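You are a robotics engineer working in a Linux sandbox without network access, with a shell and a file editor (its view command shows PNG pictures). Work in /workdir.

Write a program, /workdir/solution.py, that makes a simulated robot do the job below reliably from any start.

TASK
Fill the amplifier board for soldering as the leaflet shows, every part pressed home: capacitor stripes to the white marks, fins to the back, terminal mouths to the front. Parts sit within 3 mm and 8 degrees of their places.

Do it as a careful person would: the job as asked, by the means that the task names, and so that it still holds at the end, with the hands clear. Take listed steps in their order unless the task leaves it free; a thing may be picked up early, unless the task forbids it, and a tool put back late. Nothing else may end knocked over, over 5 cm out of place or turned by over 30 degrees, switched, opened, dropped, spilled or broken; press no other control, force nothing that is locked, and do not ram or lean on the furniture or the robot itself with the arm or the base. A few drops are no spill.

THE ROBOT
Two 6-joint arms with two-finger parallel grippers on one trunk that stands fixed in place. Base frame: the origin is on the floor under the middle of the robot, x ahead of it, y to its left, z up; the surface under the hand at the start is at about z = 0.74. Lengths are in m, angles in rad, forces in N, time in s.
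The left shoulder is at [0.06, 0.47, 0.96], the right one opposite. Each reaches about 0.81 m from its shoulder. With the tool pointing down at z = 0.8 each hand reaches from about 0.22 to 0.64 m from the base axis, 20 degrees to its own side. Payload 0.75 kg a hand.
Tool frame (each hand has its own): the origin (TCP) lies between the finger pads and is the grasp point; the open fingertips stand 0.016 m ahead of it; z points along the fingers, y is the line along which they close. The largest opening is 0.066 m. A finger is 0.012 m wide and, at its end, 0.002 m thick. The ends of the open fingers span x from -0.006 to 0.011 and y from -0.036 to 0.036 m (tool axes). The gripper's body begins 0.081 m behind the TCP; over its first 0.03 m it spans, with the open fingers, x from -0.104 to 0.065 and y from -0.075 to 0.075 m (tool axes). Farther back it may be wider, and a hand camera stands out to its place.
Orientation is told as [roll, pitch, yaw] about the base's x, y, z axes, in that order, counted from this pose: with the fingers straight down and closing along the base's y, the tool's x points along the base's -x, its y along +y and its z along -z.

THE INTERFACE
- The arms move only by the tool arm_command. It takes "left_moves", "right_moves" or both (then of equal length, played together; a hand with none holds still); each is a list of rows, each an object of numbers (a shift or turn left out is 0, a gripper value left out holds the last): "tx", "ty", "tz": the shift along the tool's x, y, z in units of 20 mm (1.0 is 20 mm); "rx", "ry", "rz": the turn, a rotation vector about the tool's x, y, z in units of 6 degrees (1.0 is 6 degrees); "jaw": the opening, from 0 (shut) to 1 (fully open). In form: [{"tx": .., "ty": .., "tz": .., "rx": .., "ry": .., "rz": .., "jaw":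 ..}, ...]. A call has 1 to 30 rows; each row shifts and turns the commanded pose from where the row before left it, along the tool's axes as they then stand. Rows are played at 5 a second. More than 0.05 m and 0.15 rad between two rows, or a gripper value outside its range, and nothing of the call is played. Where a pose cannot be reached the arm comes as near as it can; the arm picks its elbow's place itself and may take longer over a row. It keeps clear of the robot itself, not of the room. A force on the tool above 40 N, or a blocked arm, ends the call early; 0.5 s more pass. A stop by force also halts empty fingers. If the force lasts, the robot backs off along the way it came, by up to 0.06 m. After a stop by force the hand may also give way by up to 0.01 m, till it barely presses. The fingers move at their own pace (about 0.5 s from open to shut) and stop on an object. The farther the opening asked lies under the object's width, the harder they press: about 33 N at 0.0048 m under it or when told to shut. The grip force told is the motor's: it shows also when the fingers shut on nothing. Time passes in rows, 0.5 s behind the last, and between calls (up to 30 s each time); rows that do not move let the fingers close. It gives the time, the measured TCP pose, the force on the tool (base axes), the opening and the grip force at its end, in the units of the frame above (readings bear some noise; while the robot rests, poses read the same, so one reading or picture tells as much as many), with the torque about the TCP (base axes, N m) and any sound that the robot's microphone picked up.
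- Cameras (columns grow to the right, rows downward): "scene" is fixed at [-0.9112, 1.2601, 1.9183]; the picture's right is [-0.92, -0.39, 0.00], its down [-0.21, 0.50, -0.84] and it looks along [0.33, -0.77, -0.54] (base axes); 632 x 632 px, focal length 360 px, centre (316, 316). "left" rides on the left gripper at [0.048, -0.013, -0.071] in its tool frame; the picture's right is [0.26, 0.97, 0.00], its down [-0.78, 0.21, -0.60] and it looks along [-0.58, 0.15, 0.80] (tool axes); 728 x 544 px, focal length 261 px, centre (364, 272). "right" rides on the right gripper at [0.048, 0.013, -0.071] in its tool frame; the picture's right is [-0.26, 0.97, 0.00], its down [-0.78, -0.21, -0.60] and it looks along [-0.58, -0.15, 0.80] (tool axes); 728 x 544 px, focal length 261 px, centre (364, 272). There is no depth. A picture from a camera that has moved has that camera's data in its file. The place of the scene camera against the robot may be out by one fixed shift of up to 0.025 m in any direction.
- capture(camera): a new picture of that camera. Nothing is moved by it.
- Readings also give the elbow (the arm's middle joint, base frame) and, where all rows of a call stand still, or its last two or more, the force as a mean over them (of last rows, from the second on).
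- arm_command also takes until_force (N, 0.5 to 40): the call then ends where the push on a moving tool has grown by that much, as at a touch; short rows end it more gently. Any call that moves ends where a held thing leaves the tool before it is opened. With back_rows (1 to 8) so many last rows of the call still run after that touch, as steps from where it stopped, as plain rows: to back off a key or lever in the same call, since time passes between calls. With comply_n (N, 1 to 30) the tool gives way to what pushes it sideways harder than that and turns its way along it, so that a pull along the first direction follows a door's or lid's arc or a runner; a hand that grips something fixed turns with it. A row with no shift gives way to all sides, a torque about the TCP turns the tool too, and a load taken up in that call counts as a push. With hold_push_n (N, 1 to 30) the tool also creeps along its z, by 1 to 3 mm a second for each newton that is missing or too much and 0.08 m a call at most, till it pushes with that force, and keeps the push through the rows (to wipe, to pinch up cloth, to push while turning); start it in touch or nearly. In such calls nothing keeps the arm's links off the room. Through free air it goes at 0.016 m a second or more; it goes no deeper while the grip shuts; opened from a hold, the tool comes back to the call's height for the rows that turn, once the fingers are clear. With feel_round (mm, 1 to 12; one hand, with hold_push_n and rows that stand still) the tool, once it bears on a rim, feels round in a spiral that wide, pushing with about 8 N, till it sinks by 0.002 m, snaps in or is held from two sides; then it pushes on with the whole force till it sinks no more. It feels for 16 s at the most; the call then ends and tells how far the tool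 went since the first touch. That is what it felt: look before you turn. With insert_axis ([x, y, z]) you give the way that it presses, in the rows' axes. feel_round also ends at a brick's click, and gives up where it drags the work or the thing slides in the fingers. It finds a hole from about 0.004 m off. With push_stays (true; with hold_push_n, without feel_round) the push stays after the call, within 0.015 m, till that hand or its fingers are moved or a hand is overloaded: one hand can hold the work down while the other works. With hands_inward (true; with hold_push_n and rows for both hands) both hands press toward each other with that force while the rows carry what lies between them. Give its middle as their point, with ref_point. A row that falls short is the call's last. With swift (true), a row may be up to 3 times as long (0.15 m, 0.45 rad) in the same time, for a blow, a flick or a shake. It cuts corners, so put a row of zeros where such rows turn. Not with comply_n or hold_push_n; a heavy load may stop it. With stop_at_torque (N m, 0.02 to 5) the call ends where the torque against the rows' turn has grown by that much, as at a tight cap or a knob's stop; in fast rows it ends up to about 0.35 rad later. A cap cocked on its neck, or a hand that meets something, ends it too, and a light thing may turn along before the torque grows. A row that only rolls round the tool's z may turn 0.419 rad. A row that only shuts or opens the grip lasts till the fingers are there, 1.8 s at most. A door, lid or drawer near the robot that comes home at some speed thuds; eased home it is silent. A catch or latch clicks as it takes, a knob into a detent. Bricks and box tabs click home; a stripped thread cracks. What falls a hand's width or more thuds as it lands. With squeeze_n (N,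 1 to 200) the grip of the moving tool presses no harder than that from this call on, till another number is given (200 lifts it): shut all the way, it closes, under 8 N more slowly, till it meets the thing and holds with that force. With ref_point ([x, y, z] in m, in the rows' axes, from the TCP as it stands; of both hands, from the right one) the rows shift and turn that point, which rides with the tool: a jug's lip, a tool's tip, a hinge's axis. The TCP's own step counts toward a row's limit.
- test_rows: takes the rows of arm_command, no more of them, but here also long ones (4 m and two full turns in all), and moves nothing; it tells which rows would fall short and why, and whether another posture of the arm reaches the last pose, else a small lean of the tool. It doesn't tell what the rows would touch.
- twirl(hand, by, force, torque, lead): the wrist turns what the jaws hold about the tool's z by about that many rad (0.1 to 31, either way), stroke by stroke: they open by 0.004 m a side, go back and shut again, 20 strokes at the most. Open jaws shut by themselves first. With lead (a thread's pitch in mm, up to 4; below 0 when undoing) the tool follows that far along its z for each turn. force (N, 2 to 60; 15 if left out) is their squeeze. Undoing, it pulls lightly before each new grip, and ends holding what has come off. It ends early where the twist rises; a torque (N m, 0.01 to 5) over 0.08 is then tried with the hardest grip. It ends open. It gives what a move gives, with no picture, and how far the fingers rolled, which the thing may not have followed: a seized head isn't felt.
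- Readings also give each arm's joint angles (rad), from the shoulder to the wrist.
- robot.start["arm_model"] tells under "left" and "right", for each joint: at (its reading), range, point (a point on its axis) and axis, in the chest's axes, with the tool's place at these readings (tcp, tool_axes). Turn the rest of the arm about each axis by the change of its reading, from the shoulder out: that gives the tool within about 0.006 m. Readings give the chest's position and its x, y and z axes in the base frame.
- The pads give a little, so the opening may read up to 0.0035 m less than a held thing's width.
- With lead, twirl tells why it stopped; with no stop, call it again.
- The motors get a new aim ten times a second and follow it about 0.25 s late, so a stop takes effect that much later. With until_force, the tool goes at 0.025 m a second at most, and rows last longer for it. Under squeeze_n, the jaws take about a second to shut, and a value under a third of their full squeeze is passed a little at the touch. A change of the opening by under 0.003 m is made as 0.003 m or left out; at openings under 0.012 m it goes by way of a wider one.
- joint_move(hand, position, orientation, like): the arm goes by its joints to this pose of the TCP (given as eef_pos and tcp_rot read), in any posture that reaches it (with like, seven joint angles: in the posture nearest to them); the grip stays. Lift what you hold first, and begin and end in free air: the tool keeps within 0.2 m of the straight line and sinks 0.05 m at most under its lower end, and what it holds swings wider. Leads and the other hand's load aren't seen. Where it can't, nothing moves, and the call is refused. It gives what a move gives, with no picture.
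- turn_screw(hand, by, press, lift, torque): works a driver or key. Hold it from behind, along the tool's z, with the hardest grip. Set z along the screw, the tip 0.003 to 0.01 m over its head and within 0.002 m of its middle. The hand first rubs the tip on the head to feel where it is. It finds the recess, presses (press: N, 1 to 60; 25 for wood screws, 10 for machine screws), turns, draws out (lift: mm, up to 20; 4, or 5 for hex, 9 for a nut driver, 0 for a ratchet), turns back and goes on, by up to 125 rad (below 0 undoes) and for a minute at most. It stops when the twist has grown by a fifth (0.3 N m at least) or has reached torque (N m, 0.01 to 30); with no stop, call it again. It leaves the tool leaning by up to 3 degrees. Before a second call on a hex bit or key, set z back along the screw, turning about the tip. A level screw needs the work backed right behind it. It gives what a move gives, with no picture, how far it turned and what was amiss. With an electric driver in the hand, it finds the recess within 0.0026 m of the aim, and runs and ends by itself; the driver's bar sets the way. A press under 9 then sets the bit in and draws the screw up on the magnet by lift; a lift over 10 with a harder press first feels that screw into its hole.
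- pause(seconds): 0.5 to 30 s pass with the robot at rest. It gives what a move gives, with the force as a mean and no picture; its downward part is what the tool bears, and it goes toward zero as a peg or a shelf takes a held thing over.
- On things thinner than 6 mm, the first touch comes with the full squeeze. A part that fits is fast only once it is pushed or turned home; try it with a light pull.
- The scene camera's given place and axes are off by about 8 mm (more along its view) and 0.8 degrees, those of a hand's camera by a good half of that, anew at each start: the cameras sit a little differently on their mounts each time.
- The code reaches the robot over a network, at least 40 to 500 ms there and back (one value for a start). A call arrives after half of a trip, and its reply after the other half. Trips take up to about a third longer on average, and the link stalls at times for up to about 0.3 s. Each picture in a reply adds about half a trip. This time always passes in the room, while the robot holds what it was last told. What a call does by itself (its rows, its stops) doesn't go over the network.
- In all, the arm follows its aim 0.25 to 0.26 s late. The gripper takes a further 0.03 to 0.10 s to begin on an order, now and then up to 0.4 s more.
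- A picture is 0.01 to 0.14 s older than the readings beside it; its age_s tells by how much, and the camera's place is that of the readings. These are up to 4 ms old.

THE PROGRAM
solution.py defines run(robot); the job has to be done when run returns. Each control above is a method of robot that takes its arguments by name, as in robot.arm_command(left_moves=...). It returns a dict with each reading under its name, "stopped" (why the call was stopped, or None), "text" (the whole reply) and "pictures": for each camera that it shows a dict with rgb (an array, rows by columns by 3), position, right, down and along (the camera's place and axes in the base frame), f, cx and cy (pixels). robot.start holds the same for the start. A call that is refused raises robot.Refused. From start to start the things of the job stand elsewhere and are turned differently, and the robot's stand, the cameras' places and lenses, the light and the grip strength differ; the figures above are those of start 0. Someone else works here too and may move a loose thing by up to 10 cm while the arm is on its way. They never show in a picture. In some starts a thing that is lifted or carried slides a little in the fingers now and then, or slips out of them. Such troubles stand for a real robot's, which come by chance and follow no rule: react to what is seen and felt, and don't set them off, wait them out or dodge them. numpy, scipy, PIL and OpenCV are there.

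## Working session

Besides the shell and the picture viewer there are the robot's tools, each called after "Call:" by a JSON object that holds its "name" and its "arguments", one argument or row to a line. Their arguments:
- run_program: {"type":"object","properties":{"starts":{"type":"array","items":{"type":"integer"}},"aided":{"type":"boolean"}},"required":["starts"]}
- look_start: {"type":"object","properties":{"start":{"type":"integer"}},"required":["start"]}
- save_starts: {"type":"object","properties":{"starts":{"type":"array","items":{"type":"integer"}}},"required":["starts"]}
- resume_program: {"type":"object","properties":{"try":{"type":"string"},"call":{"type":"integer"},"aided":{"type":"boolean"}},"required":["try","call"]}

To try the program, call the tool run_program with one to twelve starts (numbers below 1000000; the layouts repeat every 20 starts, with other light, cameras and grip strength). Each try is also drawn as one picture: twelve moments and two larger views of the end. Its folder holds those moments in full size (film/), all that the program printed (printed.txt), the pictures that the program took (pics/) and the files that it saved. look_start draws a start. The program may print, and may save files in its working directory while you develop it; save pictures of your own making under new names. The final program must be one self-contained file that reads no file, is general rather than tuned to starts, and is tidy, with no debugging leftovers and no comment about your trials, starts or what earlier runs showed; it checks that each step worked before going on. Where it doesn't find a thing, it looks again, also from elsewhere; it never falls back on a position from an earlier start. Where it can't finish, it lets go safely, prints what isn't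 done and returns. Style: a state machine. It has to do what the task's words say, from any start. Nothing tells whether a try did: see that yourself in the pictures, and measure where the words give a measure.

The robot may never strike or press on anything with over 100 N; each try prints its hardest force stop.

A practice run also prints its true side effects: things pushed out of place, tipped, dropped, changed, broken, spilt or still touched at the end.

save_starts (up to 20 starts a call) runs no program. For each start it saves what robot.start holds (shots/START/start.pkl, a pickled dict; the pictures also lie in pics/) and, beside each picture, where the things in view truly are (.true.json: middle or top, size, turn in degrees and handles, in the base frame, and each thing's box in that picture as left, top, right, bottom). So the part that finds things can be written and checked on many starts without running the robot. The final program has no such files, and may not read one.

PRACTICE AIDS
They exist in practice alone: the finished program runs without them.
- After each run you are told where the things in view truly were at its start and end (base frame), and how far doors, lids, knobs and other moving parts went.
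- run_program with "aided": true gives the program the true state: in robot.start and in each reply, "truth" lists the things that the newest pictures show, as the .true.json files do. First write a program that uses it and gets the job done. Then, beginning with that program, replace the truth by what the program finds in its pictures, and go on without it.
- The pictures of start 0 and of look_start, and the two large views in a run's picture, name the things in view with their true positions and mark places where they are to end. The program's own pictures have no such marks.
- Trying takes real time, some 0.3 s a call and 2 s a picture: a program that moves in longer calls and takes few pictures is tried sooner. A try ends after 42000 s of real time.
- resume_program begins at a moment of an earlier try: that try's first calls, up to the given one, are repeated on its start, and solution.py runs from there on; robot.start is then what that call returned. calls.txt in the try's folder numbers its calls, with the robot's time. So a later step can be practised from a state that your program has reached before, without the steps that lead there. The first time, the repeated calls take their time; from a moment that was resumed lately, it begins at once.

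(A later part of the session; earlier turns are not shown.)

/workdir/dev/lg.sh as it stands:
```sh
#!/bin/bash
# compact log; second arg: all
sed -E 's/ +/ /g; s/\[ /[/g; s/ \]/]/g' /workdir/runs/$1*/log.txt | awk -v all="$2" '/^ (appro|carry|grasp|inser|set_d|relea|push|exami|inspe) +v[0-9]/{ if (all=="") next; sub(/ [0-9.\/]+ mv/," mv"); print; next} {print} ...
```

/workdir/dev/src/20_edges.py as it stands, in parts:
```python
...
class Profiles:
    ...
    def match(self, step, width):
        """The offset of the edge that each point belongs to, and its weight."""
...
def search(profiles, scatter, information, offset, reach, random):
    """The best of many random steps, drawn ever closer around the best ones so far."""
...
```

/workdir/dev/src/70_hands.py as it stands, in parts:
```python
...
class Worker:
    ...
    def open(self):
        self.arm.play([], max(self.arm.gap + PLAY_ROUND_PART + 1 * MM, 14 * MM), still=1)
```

Call:
{"name": "run_program", "arguments": {
  "starts": [3,4,5,7,8,9,11,13],
  "aided": true
}}

```text
start 3: the program ran to its end; ended at 2289 s after 1506 calls; force stops 0; side effects: none; picture: runs/023_start3/film.png
truly, at the start (base frame, m): big capacitor middle [0.64, 0.21, 0.782], turned -90.0 degrees; big capacitor middle [0.64, 0.35, 0.782], turned 90.0 degrees; medium capacitor middle [0.565, 0.21, 0.777], turned -90.0 degrees; medium capacitor middle [0.64, -0.35, 0.777], turned -90.0 degrees; slim capacitor middle [0.49, 0.28, 0.773], turned 90.0 degrees; cement resistor middle [0.49, 0.21, 0.774], turned -90.0 degrees; cement resistor middle [0.565, 0.28, 0.774], turned -90.0 degrees; cement resistor middle [0.49, -0.28, 0.774], turned -90.0 degrees; copper coil middle [0.565, 0.35, 0.772],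 turned -90.0 degrees; copper coil middle [0.565, -0.21, 0.772], turned -90.0 degrees; finned transistor middle [0.645, 0.28, 0.777], turned -90.0 degrees; finned transistor middle [0.645, -0.21, 0.777], turned -90.0 degrees; speaker relay middle [0.64, -0.28, 0.774], turned 90.0 degrees; bridge rectifier middle [0.49, 0.35, 0.772], turned -90.0 degrees; terminal block middle [0.49, -0.21, 0.771], turned -90.0 degrees; terminal block middle [0.565, -0.28, 0.771], turned 90.0 degrees
truly, at the end (base frame, m): big capacitor middle [0.614, 0.066, 0.81], turned -90.0 degrees; big capacitor middle [0.613, 0.113, 0.81], turned -90.0 degrees; medium capacitor middle [0.614, 0.023, 0.804], turned -90.0 degrees; medium capacitor middle [0.528, 0.017, 0.805], turned -90.0 degrees; slim capacitor middle [0.571, 0.061, 0.801], turned -90.0 degrees; slim capacitor middle [0.528, -0.016, 0.801], turned -90.0 degrees; cement resistor middle [0.593, -0.006, 0.797], turned -79.0 degrees; cement resistor middle [0.571, 0.028, 0.802], turned -90.0 degrees; cement resistor middle [0.571, -0.035, 0.802], turned -90.0 degrees; cement resistor middle [0.571, -0.066, 0.802], turned -90.0 degrees; copper coil middle [0.528, -0.047, 0.799], turned -90.0 degrees; copper coil middle [0.571, -0.108, 0.8], turned -90.0 degrees; finned transistor middle [0.617, -0.065, 0.805], turned -90.0 degrees; finned transistor middle [0.617, -0.021, 0.805], turned -90.0 degrees; bridge rectifier middle [0.57, 0.109, 0.799], turned -90.0 degrees; terminal block middle [0.528, -0.083, 0.798], turned -90.0 degrees
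insert: the coil can't be brought over its seat
insert: the coil is held so that the hand has no room at its seat
release: the resistor stands beside its place
grasp: the fingers don't get down to the medium capacitor
carry: the transistor is held so that the hand has no room at its seat
grasp: the fingers don't get down to the transistor
Not pressed home: resistor.
calls 1506 time 4806

start 4: the program ran to its end; ended at 3291 s after 2536 calls; force stops 0; side effects: none; picture: runs/023_start4/film.png
truly, at the start (base frame, m): big capacitor middle [0.64, 0.21, 0.782], turned -90.0 degrees; big capacitor middle [0.64, 0.35, 0.782], turned 90.0 degrees; medium capacitor middle [0.565, 0.21, 0.777], turned -90.0 degrees; medium capacitor middle [0.64, -0.35, 0.777], turned -90.0 degrees; slim capacitor middle [0.49, 0.28, 0.773], turned 90.0 degrees; cement resistor middle [0.49, 0.21, 0.774], turned -90.0 degrees; cement resistor middle [0.565, 0.28, 0.774], turned -90.0 degrees; cement resistor middle [0.49, -0.28, 0.774], turned -90.0 degrees; copper coil middle [0.565, 0.35, 0.772], turned -90.0 degrees; copper coil middle [0.565, -0.21, 0.772], turned -90.0 degrees; finned transistor middle [0.645, 0.28, 0.777], turned -90.0 degrees; finned transistor middle [0.645, -0.21, 0.777], turned -90.0 degrees; speaker relay middle [0.64, -0.28, 0.774], turned 90.0 degrees; bridge rectifier middle [0.49, 0.35, 0.772], turned -90.0 degrees; terminal block middle [0.49, -0.21, 0.771], turned -90.0 degrees; terminal block middle [0.565, -0.28, 0.771], turned 90.0 degrees
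truly, at the end (base frame, m): big capacitor middle [0.61, 0.068, 0.813], turned -88.0 degrees; big capacitor middle [0.608, 0.115, 0.809], turned -88.0 degrees; medium capacitor middle [0.525, 0.018, 0.805], turned -88.0 degrees; medium capacitor middle [0.611, 0.027, 0.805], turned -88.0 degrees; slim capacitor middle [0.567, 0.063, 0.8], turned -88.0 degrees; slim capacitor middle [0.526, -0.014, 0.801], turned -88.0 degrees; cement resistor middle [0.568, 0.029, 0.801], turned -88.0 degrees; cement resistor middle [0.569, -0.001, 0.802], turned -88.0 degrees; cement resistor middle [0.562, -0.023, 0.797], turned -134.0 degrees; cement resistor middle [0.553, -0.061, 0.797], turned -90.0 degrees; copper coil middle [0.532, -0.046, 0.804], turned -88.0 degrees; finned transistor middle [0.745, -0.024, 0.758], turned -90.0 degrees; finned transistor middle [0.616, -0.017, 0.804], turned -88.0 degrees; speaker relay middle [0.615, -0.109, 0.801], turned -88.0 degrees; bridge rectifier middle [0.566, 0.111, 0.799], turned -88.0 degrees; terminal block middle [0.432, -0.132, 0.758], turned 91.0 degrees
forced push
grasp: the fingers don't get down to the fuse
insert: the terminal block is held so that the hand has no room at its seat
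carry: the terminal block is held so that the hand has no room at its seat
push: the terminal block isn't home
push: the terminal block isn't home
push: the terminal block isn't home
push: the relay isn't home
push: the relay isn't home
insert: the rectifier doesn't go in
set_down: the rectifier doesn't go into its slot
set_down: the rectifier doesn't go into its slot
push: the coil isn't home
push: the coil isn't home
push: the coil stands beside its place
push: the coil isn't home
push: the coil isn't home
push: the coil isn't home
push: the coil isn't home
push: the coil isn't home
push: the coil isn't home
push: the coil isn't home
push: the coil isn't home
push: the coil isn't home
push: the coil isn't home
push: the coil isn't home
push: the coil isn't home
push: the coil isn't home
insert: the resistor doesn't go in
push: the resistor isn't home
push: the resistor isn't home
push: the resistor isn't home
push: the resistor isn't home
push: the resistor isn't home
push: the resistor isn't home
push: the resistor isn't seen where it was left
release: the resistor isn't seen where it was left
push: the slim capacitor isn't home
push: the slim capacitor isn't home
push: the transistor isn't home
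push: the transistor isn't home
push: the transistor isn't seen where it was left
insert: the big capacitor doesn't go in
insert: the big capacitor can't be brought over its seat
push: the big capacitor isn't home
push: the big capacitor isn't home
push: the big capacitor isn't home
push: the big capacitor isn't home
push: the big capacitor isn't home
push: the big capacitor isn't home
Not pressed home: terminal block, coil, coil, resistor, resistor, transistor, big capacitor.
calls 2536 time 7780

start 5: the program ran to its end; ended at 2698 s after 2156 calls; force stops 2, the hardest at 43 N; side effects: none; picture: runs/023_start5/film.png
truly, at the start (base frame, m): big capacitor middle [0.64, 0.21, 0.782], turned -90.0 degrees; big capacitor middle [0.64, 0.35, 0.782], turned 90.0 degrees; medium capacitor middle [0.565, 0.21, 0.777], turned -90.0 degrees; medium capacitor middle [0.64, -0.35, 0.777], turned -90.0 degrees; slim capacitor middle [0.49, 0.28, 0.773], turned 90.0 degrees; cement resistor middle [0.49, 0.21, 0.774], turned -90.0 degrees; cement resistor middle [0.565, 0.28, 0.774], turned -90.0 degrees; cement resistor middle [0.49, -0.28, 0.774], turned -90.0 degrees; copper coil middle [0.565, 0.35, 0.772], turned -90.0 degrees; copper coil middle [0.565, -0.21, 0.772], turned -90.0 degrees; finned transistor middle [0.645, 0.28, 0.777], turned -90.0 degrees; finned transistor middle [0.645, -0.21, 0.777], turned -90.0 degrees; speaker relay middle [0.64, -0.28, 0.774], turned 90.0 degrees; bridge rectifier middle [0.49, 0.35, 0.772], turned -90.0 degrees; terminal block middle [0.49, -0.21, 0.771], turned -90.0 degrees; terminal block middle [0.565, -0.28, 0.771], turned 90.0 degrees
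truly, at the end (base frame, m): big capacitor middle [0.619, 0.063, 0.813], turned -90.0 degrees; big capacitor middle [0.618, 0.114, 0.81], turned -90.0 degrees; medium capacitor middle [0.618, 0.022, 0.805], turned -90.0 degrees; medium capacitor middle [0.532, 0.019, 0.805], turned -90.0 degrees; slim capacitor middle [0.575, 0.062, 0.801], turned -90.0 degrees; slim capacitor middle [0.532, -0.016, 0.801], turned -90.0 degrees; cement resistor middle [0.575, 0.028, 0.802], turned -90.0 degrees; cement resistor middle [0.575, -0.002, 0.802], turned -90.0 degrees; cement resistor middle [0.574, -0.035, 0.802], turned -90.0 degrees; cement resistor middle [0.574, -0.065, 0.802], turned -90.0 degrees; copper coil middle [0.531, -0.046, 0.799], turned -90.0 degrees; copper coil middle [0.574, -0.107, 0.799], turned -90.0 degrees; finned transistor middle [0.621, -0.02, 0.805], turned -90.0 degrees; finned transistor middle [0.643, -0.21, 0.777], turned -72.0 degrees; bridge rectifier middle [0.575, 0.111, 0.799], turned -90.0 degrees; terminal block middle [0.531, -0.082, 0.798], turned -90.0 degrees
forced push
insert: the resistor doesn't go in
set_down: the resistor doesn't go into its slot
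insert: the resistor doesn't go in
insert: the resistor doesn't go in
insert: the resistor doesn't go in
push: the slim capacitor isn't home
push: the slim capacitor isn't home
push: the slim capacitor isn't home
push: the slim capacitor isn't home
push: the slim capacitor isn't home
push: the slim capacitor isn't home
push: the slim capacitor isn't home
push: the slim capacitor isn't home
push: the medium capacitor isn't home
insert: the transistor doesn't go in
insert: the transistor is held so that the hand has no room at its seat
carry: the arm was stopped on its way
release: the transistor isn't seen where it was left
stock: the arm was stopped on its way
grasp: the fingers don't get down to the big capacitor
push: the big capacitor isn't home
push: the big capacitor isn't home
push: the big capacitor isn't home
push: the big capacitor isn't home
push: the big capacitor isn't home
push: the big capacitor isn't home
push: the big capacitor isn't home
Not pressed home: transistor, big capacitor.
calls 2156 time 6411

start 7: the program ran to its end; ended at 1697 s after 1222 calls; force stops 0; side effects: none; picture: runs/023_start7/film.png
truly, at the start (base frame, m): big capacitor middle [0.64, 0.21, 0.782], turned -90.0 degrees; big capacitor middle [0.64, 0.35, 0.782], turned 90.0 degrees; medium capacitor middle [0.565, 0.21, 0.777], turned -90.0 degrees; medium capacitor middle [0.64, -0.35, 0.777], turned -90.0 degrees; slim capacitor middle [0.49, 0.28, 0.773], turned 90.0 degrees; cement resistor middle [0.49, 0.21, 0.774], turned -90.0 degrees; cement resistor middle [0.565, 0.28, 0.774], turned -90.0 degrees; cement resistor middle [0.49, -0.28, 0.774], turned -90.0 degrees; copper coil middle [0.565, 0.35, 0.772], turned -90.0 degrees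; copper coil middle [0.565, -0.21, 0.772], turned -90.0 degrees; finned transistor middle [0.645, 0.28, 0.777], turned -90.0 degrees; finned transistor middle [0.645, -0.21, 0.777], turned -90.0 degrees; speaker relay middle [0.64, -0.28, 0.774], turned 90.0 degrees; bridge rectifier middle [0.49, 0.35, 0.772], turned -90.0 degrees; terminal block middle [0.49, -0.21, 0.771], turned -90.0 degrees; terminal block middle [0.565, -0.28, 0.771], turned 90.0 degrees
truly, at the end (base frame, m): big capacitor middle [0.612, 0.068, 0.81], turned -90.0 degrees; big capacitor middle [0.612, 0.115, 0.81], turned -90.0 degrees; medium capacitor middle [0.612, 0.024, 0.805], turned -90.0 degrees; medium capacitor middle [0.526, 0.02, 0.805], turned -90.0 degrees; slim capacitor middle [0.569, 0.065, 0.801], turned -90.0 degrees; slim capacitor middle [0.526, -0.013, 0.801], turned -90.0 degrees; cement resistor middle [0.569, 0.0, 0.802], turned -90.0 degrees; cement resistor middle [0.569, 0.03, 0.802], turned -90.0 degrees; cement resistor middle [0.569, -0.032, 0.802], turned -90.0 degrees; cement resistor middle [0.569, -0.063, 0.802], turned -90.0 degrees; copper coil middle [0.526, -0.044, 0.799], turned -90.0 degrees; copper coil middle [0.569, -0.106, 0.8], turned -90.0 degrees; finned transistor middle [0.615, -0.061, 0.805], turned -90.0 degrees; finned transistor middle [0.615, -0.018, 0.805], turned -90.0 degrees; speaker relay middle [0.675, -0.108, 0.758], turned -80.0 degrees; bridge rectifier middle [0.569, 0.113, 0.799], turned -90.0 degrees
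insert: the fuse is held so that the hand has no room at its seat
grasp: the fingers don't get down to the relay
push: the relay stands beside its place
grasp: the fingers don't hold the relay as planned
grasp: the fingers don't hold the relay as planned
grasp: the fingers don't hold the relay as planned
grasp: the fingers don't hold the relay as planned
grasp: the fingers don't hold the relay as planned
grasp: the fingers don't get down to the resistor
insert: the transistor is held so that the hand has no room at its seat
Not pressed home: relay.
calls 1222 time 3526

start 8: the program ran to its end; ended at 1484 s after 1134 calls; force stops 0; side effects: none; picture: runs/023_start8/film.png
truly, at the start (base frame, m): big capacitor middle [0.64, 0.21, 0.782], turned -90.0 degrees; big capacitor middle [0.64, 0.35, 0.782], turned 90.0 degrees; medium capacitor middle [0.565, 0.21, 0.777], turned -90.0 degrees; medium capacitor middle [0.64, -0.35, 0.777], turned -90.0 degrees; slim capacitor middle [0.49, 0.28, 0.773], turned 90.0 degrees; cement resistor middle [0.49, 0.21, 0.774], turned -90.0 degrees; cement resistor middle [0.565, 0.28, 0.774], turned -90.0 degrees; copper coil middle [0.565, 0.35, 0.772], turned -90.0 degrees; copper coil middle [0.565, -0.21, 0.772], turned -90.0 degrees; finned transistor middle [0.645, 0.28, 0.777], turned -90.0 degrees; finned transistor middle [0.645, -0.21, 0.777], turned -90.0 degrees; speaker relay middle [0.64, -0.28, 0.774], turned 90.0 degrees; bridge rectifier middle [0.49, 0.35, 0.772], turned -90.0 degrees; terminal block middle [0.49, -0.21, 0.771], turned -90.0 degrees; terminal block middle [0.565, -0.28, 0.771], turned 90.0 degrees; cartridge fuse middle [0.459, 0.045, 0.764], turned -90.0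 degrees
truly, at the end (base frame, m): big capacitor middle [0.614, 0.065, 0.81], turned -91.0 degrees; big capacitor middle [0.615, 0.112, 0.81], turned -91.0 degrees; medium capacitor middle [0.528, 0.018, 0.805], turned -91.0 degrees; medium capacitor middle [0.614, 0.022, 0.805], turned -91.0 degrees; slim capacitor middle [0.571, 0.062, 0.801], turned -91.0 degrees; slim capacitor middle [0.527, -0.015, 0.801], turned -91.0 degrees; cement resistor middle [0.571, 0.028, 0.801], turned -91.0 degrees; cement resistor middle [0.571, -0.003, 0.802], turned -91.0 degrees; cement resistor middle [0.57, -0.035, 0.802], turned -91.0 degrees; cement resistor middle [0.57, -0.065, 0.802], turned -91.0 degrees; copper coil middle [0.527, -0.047, 0.799], turned -91.0 degrees; copper coil middle [0.569, -0.109, 0.8], turned -91.0 degrees; finned transistor middle [0.387, 0.045, 0.748], turned -87.0 degrees; finned transistor middle [0.617, -0.021, 0.805], turned -91.0 degrees; speaker relay middle [0.612, -0.113, 0.801], turned -91.0 degrees; bridge rectifier middle [0.572, 0.11, 0.8], turned -91.0 degrees
set_down: the relay doesn't go into its slot
set_down: the relay doesn't go into its slot
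release: the transistor isn't seen where it was left
insert: the transistor is held so that the hand has no room at its seat
Not pressed home: transistor.
calls 1134 time 2988

start 9: the program ran to its end; ended at 1684 s after 1162 calls; force stops 0; side effects: none; picture: runs/023_start9/film.png
truly, at the start (base frame, m): big capacitor middle [0.64, 0.21, 0.782], turned -90.0 degrees; big capacitor middle [0.64, 0.35, 0.782], turned 90.0 degrees; medium capacitor middle [0.565, 0.21, 0.777], turned -90.0 degrees; medium capacitor middle [0.64, -0.35, 0.777], turned -90.0 degrees; slim capacitor middle [0.49, 0.28, 0.773], turned 90.0 degrees; cement resistor middle [0.49, 0.21, 0.774], turned -90.0 degrees; cement resistor middle [0.565, 0.28, 0.774], turned -90.0 degrees; copper coil middle [0.565, 0.35, 0.772], turned -90.0 degrees; copper coil middle [0.565, -0.21, 0.772], turned -90.0 degrees; finned transistor middle [0.645, 0.28, 0.777], turned -90.0 degrees; finned transistor middle [0.645, -0.21, 0.777], turned -90.0 degrees; speaker relay middle [0.64, -0.28, 0.774], turned 90.0 degrees; bridge rectifier middle [0.49, 0.35, 0.772], turned -90.0 degrees; terminal block middle [0.49, -0.21, 0.771], turned -90.0 degrees; cartridge fuse middle [0.459, 0.045, 0.764], turned -90.0 degrees; cartridge fuse middle [0.459, -0.045, 0.764], turned -90.0 degrees
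truly, at the end (base frame, m): big capacitor middle [0.614, 0.113, 0.81], turned -91.0 degrees; big capacitor middle [0.613, 0.066, 0.81], turned -91.0 degrees; medium capacitor middle [0.612, 0.023, 0.805], turned -91.0 degrees; medium capacitor middle [0.526, 0.02, 0.805], turned -91.0 degrees; slim capacitor middle [0.57, 0.063, 0.801], turned -91.0 degrees; slim capacitor middle [0.525, -0.013, 0.801], turned -91.0 degrees; cement resistor middle [0.569, 0.028, 0.802], turned -91.0 degrees; cement resistor middle [0.568, -0.002, 0.802], turned -91.0 degrees; cement resistor middle [0.567, -0.034, 0.802], turned -91.0 degrees; cement resistor middle [0.567, -0.064, 0.802], turned -91.0 degrees; copper coil middle [0.524, -0.045, 0.799], turned -91.0 degrees; copper coil middle [0.566, -0.108, 0.799], turned -91.0 degrees; finned transistor middle [0.621, -0.02, 0.807], turned -91.0 degrees; finned transistor middle [0.613, -0.064, 0.805], turned -91.0 degrees; speaker relay middle [0.609, -0.112, 0.802], turned -91.0 degrees; bridge rectifier middle [0.571, 0.111, 0.799], turned -91.0 degrees
insert: the fuse is held so that the hand has no room at its seat
grasp: the fingers don't get down to the relay
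grasp: the fingers don't get down to the resistor
push: the transistor isn't home
push: the transistor isn't home
push: the transistor isn't home
push: the transistor isn't home
push: the transistor isn't home
push: the transistor isn't home
push: the transistor isn't home
push: the transistor isn't home
grasp: the transistor is held so that the hand has no room at its seat
Not pressed home: transistor.
calls 1162 time 3555

start 11: the program ran to its end; ended at 2612 s after 2282 calls; force stops 2, the hardest at 40 N; side effects: none; picture: runs/023_start11/film.png
truly, at the start (base frame, m): big capacitor middle [0.64, 0.21, 0.782], turned -90.0 degrees; big capacitor middle [0.64, 0.35, 0.782], turned 90.0 degrees; medium capacitor middle [0.565, 0.21, 0.777], turned -90.0 degrees; medium capacitor middle [0.64, -0.35, 0.777], turned -90.0 degrees; slim capacitor middle [0.49, 0.28, 0.773], turned 90.0 degrees; slim capacitor middle [0.49, -0.35, 0.773], turned -90.0 degrees; cement resistor middle [0.49, 0.21, 0.774], turned -90.0 degrees; cement resistor middle [0.565, 0.28, 0.774], turned -90.0 degrees; copper coil middle [0.565, 0.35, 0.772], turned -90.0 degrees; copper coil middle [0.565, -0.21, 0.772], turned -90.0 degrees; finned transistor middle [0.645, 0.28, 0.777], turned -90.0 degrees; finned transistor middle [0.645, -0.21, 0.777], turned -90.0 degrees; speaker relay middle [0.64, -0.28, 0.774], turned 90.0 degrees; bridge rectifier middle [0.49, 0.35, 0.772], turned -90.0 degrees; terminal block middle [0.49, -0.21, 0.771], turned -90.0 degrees; terminal block middle [0.565, -0.28, 0.771], turned 90.0 degrees
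truly, at the end (base frame, m): big capacitor middle [0.64, 0.209, 0.782], turned -90.0 degrees; big capacitor middle [0.639, 0.349, 0.782], turned 90.0 degrees; medium capacitor middle [0.565, 0.209, 0.777], turned -90.0 degrees; medium capacitor middle [0.64, -0.351, 0.777], turned -90.0 degrees; slim capacitor middle [0.489, 0.279, 0.773], turned 90.0 degrees; slim capacitor middle [0.491, -0.351, 0.773], turned -90.0 degrees; cement resistor middle [0.489, 0.204, 0.774], turned -92.0 degrees; cement resistor middle [0.564, 0.279, 0.774], turned -90.0 degrees; cement resistor middle [0.454, -0.137, 0.757], turned -90.0 degrees; copper coil middle [0.488, -0.077, 0.803], turned -85.0 degrees; copper coil middle [0.536, -0.129, 0.799], turned -85.0 degrees; finned transistor middle [0.645, 0.279, 0.777], turned -90.0 degrees; bridge rectifier middle [0.516, 0.088, 0.799], turned -85.0 degrees; terminal block middle [0.491, -0.108, 0.799], turned -85.0 degrees; terminal block middle [0.494, -0.141, 0.798], turned -85.0 degrees; cartridge fuse middle [0.473, 0.087, 0.801], turned -85.0 degrees
insert: the terminal block isn't seen between the fingers
push: the coil stands beside its place
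grasp: the coil is held so that the hand has no room at its seat
carry: the arm was stopped on its way
insert: the resistor doesn't go in
insert: the resistor doesn't go in
insert: the resistor doesn't go in
set_down: the resistor doesn't go into its slot
set_down: the resistor doesn't go into its slot
set_down: the resistor doesn't go into its slot
insert: the resistor doesn't go in
insert: the resistor doesn't go in
insert: the resistor doesn't go in
insert: the resistor doesn't go in
insert: the resistor doesn't go in
insert: the resistor doesn't go in
insert: the resistor doesn't go in
insert: the resistor doesn't go in
insert: the resistor doesn't go in
insert: the resistor doesn't go in
insert: the resistor doesn't go in
grasp: the fingers don't get down to the resistor
grasp: a finger stands on the resistor
grasp: the fingers don't get down to the resistor
insert: the resistor doesn't go in
insert: the resistor doesn't go in
Not pressed home: coil, resistor, resistor, resistor, resistor, slim capacitor, slim capacitor, medium capacitor, medium capacitor, transistor, transistor, big capacitor, big capacitor.
calls 2282 time 6303

start 13: the program ran to its end; ended at 1439 s after 1076 calls; force stops 0; side effects: none; picture: runs/023_start13/film.png
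truly, at the start (base frame, m): big capacitor middle [0.64, 0.21, 0.782], turned -90.0 degrees; big capacitor middle [0.64, 0.35, 0.782], turned 90.0 degrees; medium capacitor middle [0.565, 0.21, 0.777], turned -90.0 degrees; medium capacitor middle [0.64, -0.35, 0.777], turned -90.0 degrees; slim capacitor middle [0.49, 0.28, 0.773], turned 90.0 degrees; cement resistor middle [0.49, 0.21, 0.774], turned -90.0 degrees; cement resistor middle [0.565, 0.28, 0.774], turned -90.0 degrees; copper coil middle [0.565, 0.35, 0.772], turned -90.0 degrees; copper coil middle [0.565, -0.21, 0.772], turned -90.0 degrees; finned transistor middle [0.645, 0.28, 0.777], turned -90.0 degrees; finned transistor middle [0.645, -0.21, 0.777], turned -90.0 degrees; speaker relay middle [0.64, -0.28, 0.774], turned 90.0 degrees; bridge rectifier middle [0.49, 0.35, 0.772], turned -90.0 degrees; terminal block middle [0.49, -0.21, 0.771], turned -90.0 degrees; terminal block middle [0.565, -0.28, 0.771], turned 90.0 degrees; cartridge fuse middle [0.459, 0.045, 0.764], turned -90.0 degrees
truly, at the end (base frame, m): big capacitor middle [0.615, 0.066, 0.81], turned -90.0 degrees; big capacitor middle [0.615, 0.113, 0.81], turned -90.0 degrees; medium capacitor middle [0.615, 0.022, 0.805], turned -90.0 degrees; medium capacitor middle [0.529, 0.018, 0.805], turned -90.0 degrees; slim capacitor middle [0.572, 0.062, 0.801], turned -90.0 degrees; slim capacitor middle [0.53, -0.017, 0.801], turned -90.0 degrees; cement resistor middle [0.572, -0.003, 0.802], turned -90.0 degrees; cement resistor middle [0.572, 0.028, 0.802], turned -90.0 degrees; cement resistor middle [0.573, -0.035, 0.802], turned -90.0 degrees; cement resistor middle [0.573, -0.065, 0.802], turned -90.0 degrees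; copper coil middle [0.53, -0.047, 0.8], turned -90.0 degrees; finned transistor middle [0.619, -0.02, 0.807], turned -90.0 degrees; finned transistor middle [0.619, -0.064, 0.805], turned -90.0 degrees; bridge rectifier middle [0.572, 0.11, 0.799], turned -90.0 degrees; terminal block middle [0.53, -0.083, 0.799], turned -90.0 degrees; terminal block middle [0.53, -0.117, 0.799], turned -90.0 degrees
push: the slim capacitor isn't home
push: the slim capacitor isn't home
push: the transistor isn't home
push: the transistor isn't home
push: the transistor isn't home
push: the transistor isn't home
push: the transistor isn't home
push: the transistor isn't home
push: the transistor isn't home
push: the transistor isn't home
Not pressed home: transistor.
calls 1076 time 2989
```

```bash
cd /workdir/dev; ./lg.sh 023_start13 all | awk '/^[a-z]/{p=($1=="slim"||($1=="transistor"&&$3=="-20.]"))} p' | grep -v '^ *\(appro\|grasp\|carry\|RECOVER\|TROUBLE PUSH\)' | cut -c1-190 | head -48
```

```text
slim capacitor [0. 62.] [-74.9 279.9] left hd 150 ln -21 h 9 -> board call 559 t 1582
 inser v103 mv 0.3 fit 0.55 [0.1 0.4 0.4] [-0.6 0.6 -0.4] gap 11.6 ([0.574, 0.064], -90.0, 1, 0.803)
 land [0.3 0.3 5.4] [-0.2 0. 0.3] calls 9
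 inse 5:-0.4,-0.3,3.8(8) 10:-0.2,-0.1,2.4(15) 14:0.1,-0.4,-0.1(16)S
 relea v104 mv 1.1 fit 0.66/0.62 [0.6 -0.2 -0.] [-0.5 -0.3 0.4] gap 20.6 ([0.573, 0.063], -90.0, 1, 0.785)
slim capacitor [-43. -15.] [-75. -349.7] right hd 60 ln 24 h 13 -> board call 595 t 1692
 inser v108 mv 0.5 fit 0.68 [0.1 -0.1 0.1] [0.1 0.6 0.2] gap 11.6 ([0.538, -0.019], -92.0, 2, 0.809)
 land [0.5 -0.4 6.7] [-0.2 -0.5 -0.] calls 5
 inse 5:-0.0,-0.3,6.4(9) 10:-0.1,0.1,6.0(13) 14:-0.7,0.3,5.0(16) 18:-3.0,0.8,-0.1(21) 18:-3.4,0.7,-1.2(23)
 inser v109 mv 0.7 fit 0.62 [0. -0.2 -0.3] [1.3 -6. 0.2] gap 11.6 ([0.527, -0.017], -89.0, 11, 0.786)
 relea v110 mv 0.3 fit 0.30/0.27/0.64/0.49 [1. 1.7 1.5] [5. 3.6 -0.2] gap 20.6 ([0.529, -0.017], -90.0, 7, 0.787)
 push v111 mv 0.5 fit 0.70/0.57 [-0.4 0.2 0.8] [0.2 -0.4 -0.3] gap 0.0 ([0.529, -0.017], -90.0, 7, 0.787)
 push 5:-0.6,0.1,2.4(11) 10:-2.1,-1.1,0.4(16) 10:-1.5,-1.7,0.2(15) 15:-1.6,-1.4,0.1(20) 15:-1.7,-1.3,0.1(21) 15:-1.8,-1.4,-0.1(19) 19:-1.8,-1.3,0.2(24) 23:-1.9,-1.3,0.1(28) 26:-1.9,-1.3,0.0(
 push v112 mv 0.7 fit 0.63/0.56 [-0.7 -0.9 -0.5] [3.2 0.9 -0.2] gap 0.0 ([0.529, -0.017], -90.0, 12, 0.785)
 push v113 mv 0.4 fit 0.59/0.47 [-0.3 -0.1 0.] [-0.2 0.1 -0.2] gap 0.0 ([0.529, -0.017], -90.0, 12, 0.785)
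 push 5:0.1,0.1,0.8(8) 10:0.2,-0.0,0.7(14) 15:0.2,-0.0,0.5(21) 19:0.1,-0.0,0.4(27) 23:0.1,0.3,0.1(32) 26:-0.3,0.7,0.0(35)
 push v114 mv 0.4 fit 0.69/0.57 [0.5 0.6 0.2] [0.5 0.2 -0.1] gap 0.0 ([0.53, -0.017], -90.0, 10, 0.785)
 push v115 mv 0.5 fit 0.66/0.61 [-0.1 1.1 -0.5] [-0.9 -0.2 1.2] gap 0.0 ([0.53, -0.017], -90.0, 10, 0.785)
 push 5:0.0,0.2,1.3(8) 10:-0.5,0.4,0.7(17) 15:-0.7,0.6,0.6(21) 19:-1.6,1.5,0.7(23) 19:-1.5,1.8,0.4(26) 19:-1.4,2.2,0.4(24) 23:-1.8,2.4,0.1(26) 23:-1.7,2.5,-0.0(26) 26:-1.7,2.4,-0.2(29) 29:-1
 push v116 mv 0.6 fit 0.52/0.48 [-0.5 -1.1 -0.2] [4.1 -1.5 -0.8] gap 0.0 ([0.53, -0.016], -90.0, 7, 0.785)
 PUSH -> CHOOSE 690 home 14
transistor [41. -20.] [75.8 280.] left hd -0 ln 9 h 9 -> [-156.2 40.] call 765 t 2191
 set_d v130 mv 0.5 fit 0.45/0.45 [0. -0.1 -0.] [0.3 0. 0.1] gap 22.8 ([0.413, 0.043], -90.0, 1, 0.763)
 land [0.6 -0.6 6.2] [-0.5 -0.3 -0.2] calls 6
 set_ 3:-2.0,2.3,-0.9(5)
 relea v131 mv 0.4 fit 0.48/0.14 [-1.8 2.5 -0.6] [-0.2 -0.8 -0.5] gap 31.8 ([0.412, 0.042], -90.0, 0, 0.745)
transistor [41. -20.] [-158. 42.5] right hd 41 ln 42 h 17 -> board call 795 t 2246
 inser v135 mv 0.6 fit 0.40/0.43 [-0.1 -0.1 0.4] [-0.6 0.3 0.] gap 24.2 ([0.621, -0.019], -89.0, 1, 0.803)
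 land [-0. 0.8 8.5] [0.4 -0.1 0.1] calls 13
 inse 5:0.1,0.5,6.9(5) 10:0.4,0.4,5.9(12) 14:0.5,0.2,4.0(17)
 inser v136 mv 0.6 fit 0.41/0.41 [0. -0. 0.4] [-0.5 5.6 -0.] gap 24.2 ([0.621, -0.02], -91.0, 5, 0.787)
 relea v137 mv 0.6 fit 0.49/0.15 [-0. -0.3 0.] [-0.3 -1.5 -1.1] gap 33.2 ([0.621, -0.019], -90.0, 5, 0.787)
 push v138 mv 0.6 fit 0.53/0.13 [-0.1 -0.1 0.] [0.1 -0.4 -0.] gap 0.0 ([0.621, -0.019], -90.0, 5, 0.787)
 push v139 mv 0.4 fit 0.53/0.14 [0.1 0. 0.1] [0.1 0. 0.1] gap 0.0 ([0.621, -0.019], -90.0, 5, 0.787)
 push v140 mv 0.6 fit 0.51/0.16 [-0.1 0. 0.1] [-0. -0.4 0.2] gap 0.0 ([0.621, -0.019], -90.0, 5, 0.787)
 push v141 mv 0.6 fit 0.51/0.13 [0.2 -0.2 0.1] [-0.1 3.2 -0.1] gap 0.0 ([0.622, -0.019], -90.0, 7, 0.786)
 push v142 mv 0.5 fit 0.50/0.11 [-0. 0.1 0.1] [0.5 0.4 -0.4] gap 0.0 ([0.622, -0.019], -90.0, 7, 0.786)
 push 5:1.1,-0.5,4.6(8) 10:-1.4,2.4,-5.8(12)
 push v143 mv 0.9 fit 0.49/0.14 [-0.2 -0.4 -0.2] [3.4 -1.3 -0.2] gap 0.0 ([0.621, -0.021], -90.0, 5, 0.787)
 push v144 mv 0.6 fit 0.53/0.16 [0.3 0.1 -0.3] [-0.5 -0.4 0.4] gap 0.0 ([0.621, -0.021], -90.0, 5, 0.787)
 push 5:0.8,-0.6,3.7(8) 10:2.3,-4.8,3.2(13) 10:2.3,-10.7,1.9(13) 10:-8.3,-19.9,-25.6(0)
 push v145 mv 0.5 fit 0.45/0.17 [-0.2 0.1 -0.7] [0.2 -3.4 -0.2] gap 0.0 ([0.62, -0.02], -90.0, 2, 0.787)
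 push v146 mv 0.5 fit 0.49/0.16 [-0.1 -0.1 0.2] [0.1 -0.7 0.2] gap 0.0 ([0.62, -0.02], -90.0, 2, 0.787)
 push 5:-4.2,1.8,-10.3(3)
 push v147 mv 0.3 fit 0.49/0.14 [0.3 -0. -0.2] [0.1 2.1 -0.] gap 0.0 ([0.621, -0.021], -90.0, 4, 0.787)
 push v148 mv 0.7 fit 0.49/0.13 [-0.6 -0. 0.6] [0.4 1.4 -0.4] gap 0.0 ([0.621, -0.021], -90.0, 4, 0.787)
 push 5:1.7,0.4,4.1(9) 5:-0.6,-7.0,3.0(9) 10:-13.0,-11.2,-30.0(1)
 push v149 mv 0.5 fit 0.57/0.17 [-0.9 -0.9 0.2] [-1.3 -1.6 0.2] gap 0.0 ([0.62, -0.02], -90.0, 1, 0.787)
```

```bash
cd /workdir/dev && cat > lg2.py <<'E'
import re,sys,glob
# compact log: run, regex of errands
def lines(r):
    for l in open(glob.glob('/workdir/runs/%s*/log.txt'%r)[0]):
        yield re.sub(r' \]',']',re.sub(r'\[ ','[',re.sub(' +',' ',l.rstrip())))
def short(l):
    m=re.match(r' (\w+) v(\d+) .*mv (\S+) fit (\S*) (\[.*?\]) (\[.*?\]) gap (\S+) ?(\(\[(\S+), (\S+)\], (\S+), (\S+), (\S+)\))?',l)
    if m:
        t='' if not m[8] else ' T %d,%d y%d t%s z%d'%(float(m[9])*1e3+.5,round(float(m[10])*1e3),float(m[11]),m[12],float(m[13])*1e3+.5)
        return ' %s%s %s %s%s%s'%(m[1][:3],m[2],max(m[4].split('/')),m[5],m[6],t)
    return l[:150]
if __name__=='__main__':
    on=False; skip=sys.argv[3] if len(sys.argv)>3 else 'appro|grasp v|carry|RECOVER ->'
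    for l in lines(sys.argv[1]):
        if re.match('[a-z]',l): on=re.search(sys.argv[2],l) is not None
        if on and not re.match(' ?(%s)'%skip,l): print(short(l))
E
python3 lg2.py 023_start5 'board' 'appro|grasp|carry|RECOVER|relea|TROUBLE PUSH|PUSH' | awk '/^ ins[0-9]/{ if (last !~ /^ inse /) {last=$0; next} } {print; last=$0}' | head -90 | cut -c1-130
```

```text
fuse [-43. 113.2] [-105.6 45.3] left hd -90 ln 9 h 5 -> board call 59 t 182
 land [-0.2 -0.4 4.3] [-0.1 0.1 -0.1] calls 2
 inse 5:0.6,-0.1,3.2(8) 8:0.6,-0.2,2.4(13)
 ins30 0.58 [-0.5 0. 0.8][0.1 -0.8 0.4] T 531,112 y-90 t12 z797
 pus32 0.72 [-0.2 0.5 1.1][0.5 -0.1 0.4] T 531,112 y-90 t12 z797
 push 5:0.0,-0.0,-0.0(7) 10:-1.2,-0.4,-3.0(12)S
 pus33 0.72 [-0.3 -0.1 0.2][0.6 -0.3 0.3] T 531,113 y-90 t26 z794
fuse [-43. 62.2] [-105.2 46.6] left hd -90 ln 18 h 6 -> board call 130 t 334
 land [0.2 -0.6 3.8] [0.3 0.4 -0.4] calls 20
 inse 5:0.6,0.2,3.5(9) 8:0.6,0.2,2.4(14)
 ins43 0.57 [-1.3 0. 0.9][-0.1 -5. -0.2] T 531,62 y-90 t12 z798
 land [0.1 -0.5 3.6] [-0.1 -0. 0.] calls 6
 inse 5:1.2,0.1,1.8(11) 8:1.0,0.0,-1.3(10)S
terminal block [-43. -82.] [-74.9 -209.9] right hd -90 ln -18 h 9 -> board call 181 t 499
 land [0.3 0.1 6.7] [0.2 -0.4 -0.1] calls 15
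 inse 5:0.6,0.3,4.5(7) 8:0.1,0.4,3.1(12)
 ins50 0.55 [2. 0.1 -1.][0.4 3.9 0.5] T 531,-82 y-92 t3 z788
 land [0.7 0.5 9.4] [0.5 -0.4 -0.1] calls 11
 inse 5:-0.4,0.3,8.0(6) 8:-0.4,0.3,5.7(13)
 ins52 0.53 [1.6 -0.1 1.6][1.2 4.9 1.] T 530,-81 y-92 t4 z788
 land [0.2 0.4 6.1] [0.1 -0.1 0.3] calls 5
 inse 5:-0.1,-0.1,3.6(6) 8:-0.1,0.1,2.3(14)
 ins54 0.56 [1.8 0.1 -1.2][-0.1 3.1 0.2] T 530,-82 y-91 t3 z788
 pus56 0.65 [-1. -1.6 0.1][-4.4 1. 1.7] T 530,-82 y-90 t3 z788
 push 5:1.1,-1.6,1.6(10) 10:-1.4,-4.4,-0.3(17) 15:-3.5,-3.0,-1.2(20) 15:-1.9,-2.2,-1.7(17)S
 pus57 0.63 [-1.3 -1.2 1.4][1.8 1.7 -0.5] T 530,-82 y-90 t4 z785
terminal block [-43. -117.] [0.2 -280.] right hd -90 ln -6 h 9 -> board call 263 t 740
 land [-0. 0.5 7.5] [-0. 0.1 0.2] calls 4
 inse 5:-0.5,0.1,5.3(5) 8:-0.2,0.1,3.5(12)
 ins62 0.59 [0.2 0.1 -0.3][-0.5 -1.4 -0.2] T 530,-116 y-91 t1 z789
 pus64 0.69 [-0.2 -0.3 0.5][-1. -0.4 -0.9] T 530,-116 y-90 t1 z789
 push 5:-0.4,0.2,1.5(8) 10:-2.1,1.5,0.3(17) 10:-1.8,1.2,-1.4(12) 10:-1.2,0.7,-1.4(12)S
 pus65 0.67 [-1.2 0. 1.2][-2.2 -2. -0.6] T 529,-116 y-90 t4 z785
relay [43. -112.] [-75.1 -231.8] right hd 180 ln -30 h 13 -> board call 335 t 926
relay [43. -112.] [-74.7 -232.2] right hd 180 ln -30 h 13 -> board call 340 t 942
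 land [0.1 -0.3 6.2] [0.2 -0.2 -0.1] calls 18
 inse 5:-0.3,0.3,4.7(10) 8:-0.3,0.4,4.6(15)
 ins77 0.92 [0.5 0. -1.3][-0. -0.5 -0.] T 615,-112 y-90 t4 z791
 land [0.8 0.1 7.6] [0.1 -0.5 0.] calls 7
 inse 5:-0.6,0.3,5.4(6) 8:-0.6,0.3,4.5(10)
 ins79 0.85 [-1.5 -0. 2.][0.1 0.7 0.2] T 616,-112 y-90 t0 z790
 pus81 0.70 [0.1 -0.8 2.8][-0.1 -1.4 0.5] T 616,-112 y-90 t0 z790
 push 5:1.3,-0.8,5.4(10) 10:0.6,0.0,4.2(16) 15:-0.5,1.5,2.3(21) 19:-2.0,1.0,-0.2(24)S
 pus82 0.71 [0. 0.1 0.5][0.4 -2.6 0.3] T 616,-112 y-90 t0 z785
rectifier [0. 110.] [-75. 349.7] left hd 90 ln -27 h 9 -> board call 409 t 1152
 land [0. -0.2 7.1] [-0.1 -0.5 0.2] calls 24
 inse 5:0.7,0.1,3.3(6) 8:1.2,0.2,-0.9(9)S
coil [0. -108.] [0.1 -210.] right hd 30 ln 18 h 13 -> board call 461 t 1310
 land [0.7 0.5 7.2] [0. -0.2 -0.1] calls 3
 inse 5:0.5,-0.5,4.5(9) 8:0.3,-0.5,2.7(10)
 ins92 0.66 [0.1 0.2 -0.4][-0.9 -2. 0.3] T 572,-108 y-91 t1 z788
 pus94 0.58 [-0.4 -0.5 2.3][1.3 -4.6 -0.] T 572,-108 y-90 t1 z788
 push 5:-2.2,0.7,1.6(8) 5:-1.8,0.6,1.6(8) 5:0.4,0.2,2.1(6) 10:-0.3,1.1,-0.9(15)S
 pus95 0.53 [-1.1 0.9 0.7][1.7 -0.7 -0.] T 572,-108 y-90 t2 z785
coil [-43. -47.] [0.1 350.1] left hd -50 ln 36 h 13 -> board call 498 t 1429
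 land [-0.6 0.7 6.4] [-0.2 -0.3 -0.1] calls 10
 inse 5:-0.5,-0.0,6.2(9) 8:-0.4,-0.3,5.1(11)
 ins100 0.64 [-0.4 0.3 0.1][-0.9 -2.6 0.8] T 529,-46 y-87 t3 z790
 land [0.4 0.4 7.8] [-0.1 -0.1 -0.] calls 5
 inse 5:0.2,0.2,5.2(9) 8:0.3,0.3,4.3(12)
 ins102 0.63 [-0.2 -0.2 -0.2][-0.2 0.3 0.3] T 530,-46 y-90 t1 z790
 pus104 0.57 [-0.2 0.3 0.3][1. -0. 0.] T 530,-46 y-90 t1 z790
 push 5:0.0,-1.1,3.7(9) 10:-1.9,-1.7,-0.6(15) 10:-1.2,-0.3,-1.2(14)S
 pus105 0.65 [0.2 0.5 -0.2][0.7 -0.1 -0.] T 530,-46 y-90 t1 z785
resistor [0. -3.] [0.2 280.1] left hd -36 ln 48 h 13 -> board call 561 t 1614
 land [0.6 -0.3 7.6] [-0.1 -0.2 -0.8] calls 10
 inse 5:0.5,0.1,6.2(8) 8:0.4,0.1,5.9(11)
 ins110 0.58 [-0.4 -0. 0.5][-1.3 -1.7 -1.3] T 573,-3 y-89 t0 z790
 land [-0.1 0.7 7.1] [0.1 -0.2 -0.3] calls 21
 inse 5:-0.3,1.0,6.0(10) 8:-0.2,1.2,5.8(16)
 ins112 0.35 [0. 0. 0.][0. 0. 0.] T 574,-2 y-79 t4 z791
 land [0.4 0.3 6.4] [0. 0. 0.1] calls 7
 inse 5:0.7,0.6,7.1(10) 8:0.3,0.3,5.3(14)
 ins114 0.41 [-2. -0.3 -2.9][-26.3 0.1 -34.6] T 579,-9 y-47 t0 z792
 TROUBLE INSERT the resistor doesn't go in call 640
 set116 0.55 [-3.9 0.1 -0.][-0.7 -11.4 0.9] T 565,243 y-90 t1 z775
 land [-0.2 -0.3 7.1] [-0.2 0.3 0.2] calls 5
 set_ 3:0.2,0.2,6.8(7) 5:-0.5,0.1,6.2(9) 7:-2.1,0.2,4.5(12) 7:-2.2,0.3,4.1(14) 7:-2.1,0.4,4.1(13) 7:-2.0,0.4,4.1(15)
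 set117 0.52 [0.7 -0.6 0.8][-1. 1.4 0.5] T 566,251 y-90 t1 z774
 land [-0.2 -1. 5.1] [-0.1 0.2 -0.] calls 10
 set_ 3:0.7,-0.5,2.8(9) 5:0.6,-0.5,2.6(10) 7:0.5,-0.3,2.5(13)
 set118 0.55 [0.1 0.1 -0.1][-0.1 1.1 -0.] T 566,247 y-90 t1 z774
 land [0.5 -0.9 9.7] [-0.3 -0.1 -0.] calls 3
 set_ 3:0.8,0.6,9.5(7) 5:0.6,0.7,9.3(10) 7:0.5,0.9,9.0(13)
 set119 0.56 [-0.1 -0.1 -0.2][0.4 0.5 -0.3] T 567,248 y-90 t1 z776
 land [0.6 -0.4 9.3] [-0.3 -0.3 0.3] calls 14
 set_ 3:0.2,0.6,9.2(10) 5:0.2,0.5,9.2(10) 7:0.1,0.6,9.0(14)
 TROUBLE SET_DOWN the resistor doesn't go into its slot call 703
 set121 0.57 [0.2 0.2 -0.2][-0.5 0.1 -0.1] T 567,248 y-90 t0 z774
 land [-0.6 -1. 6.5] [0.1 0.3 -0.1] calls 7
```

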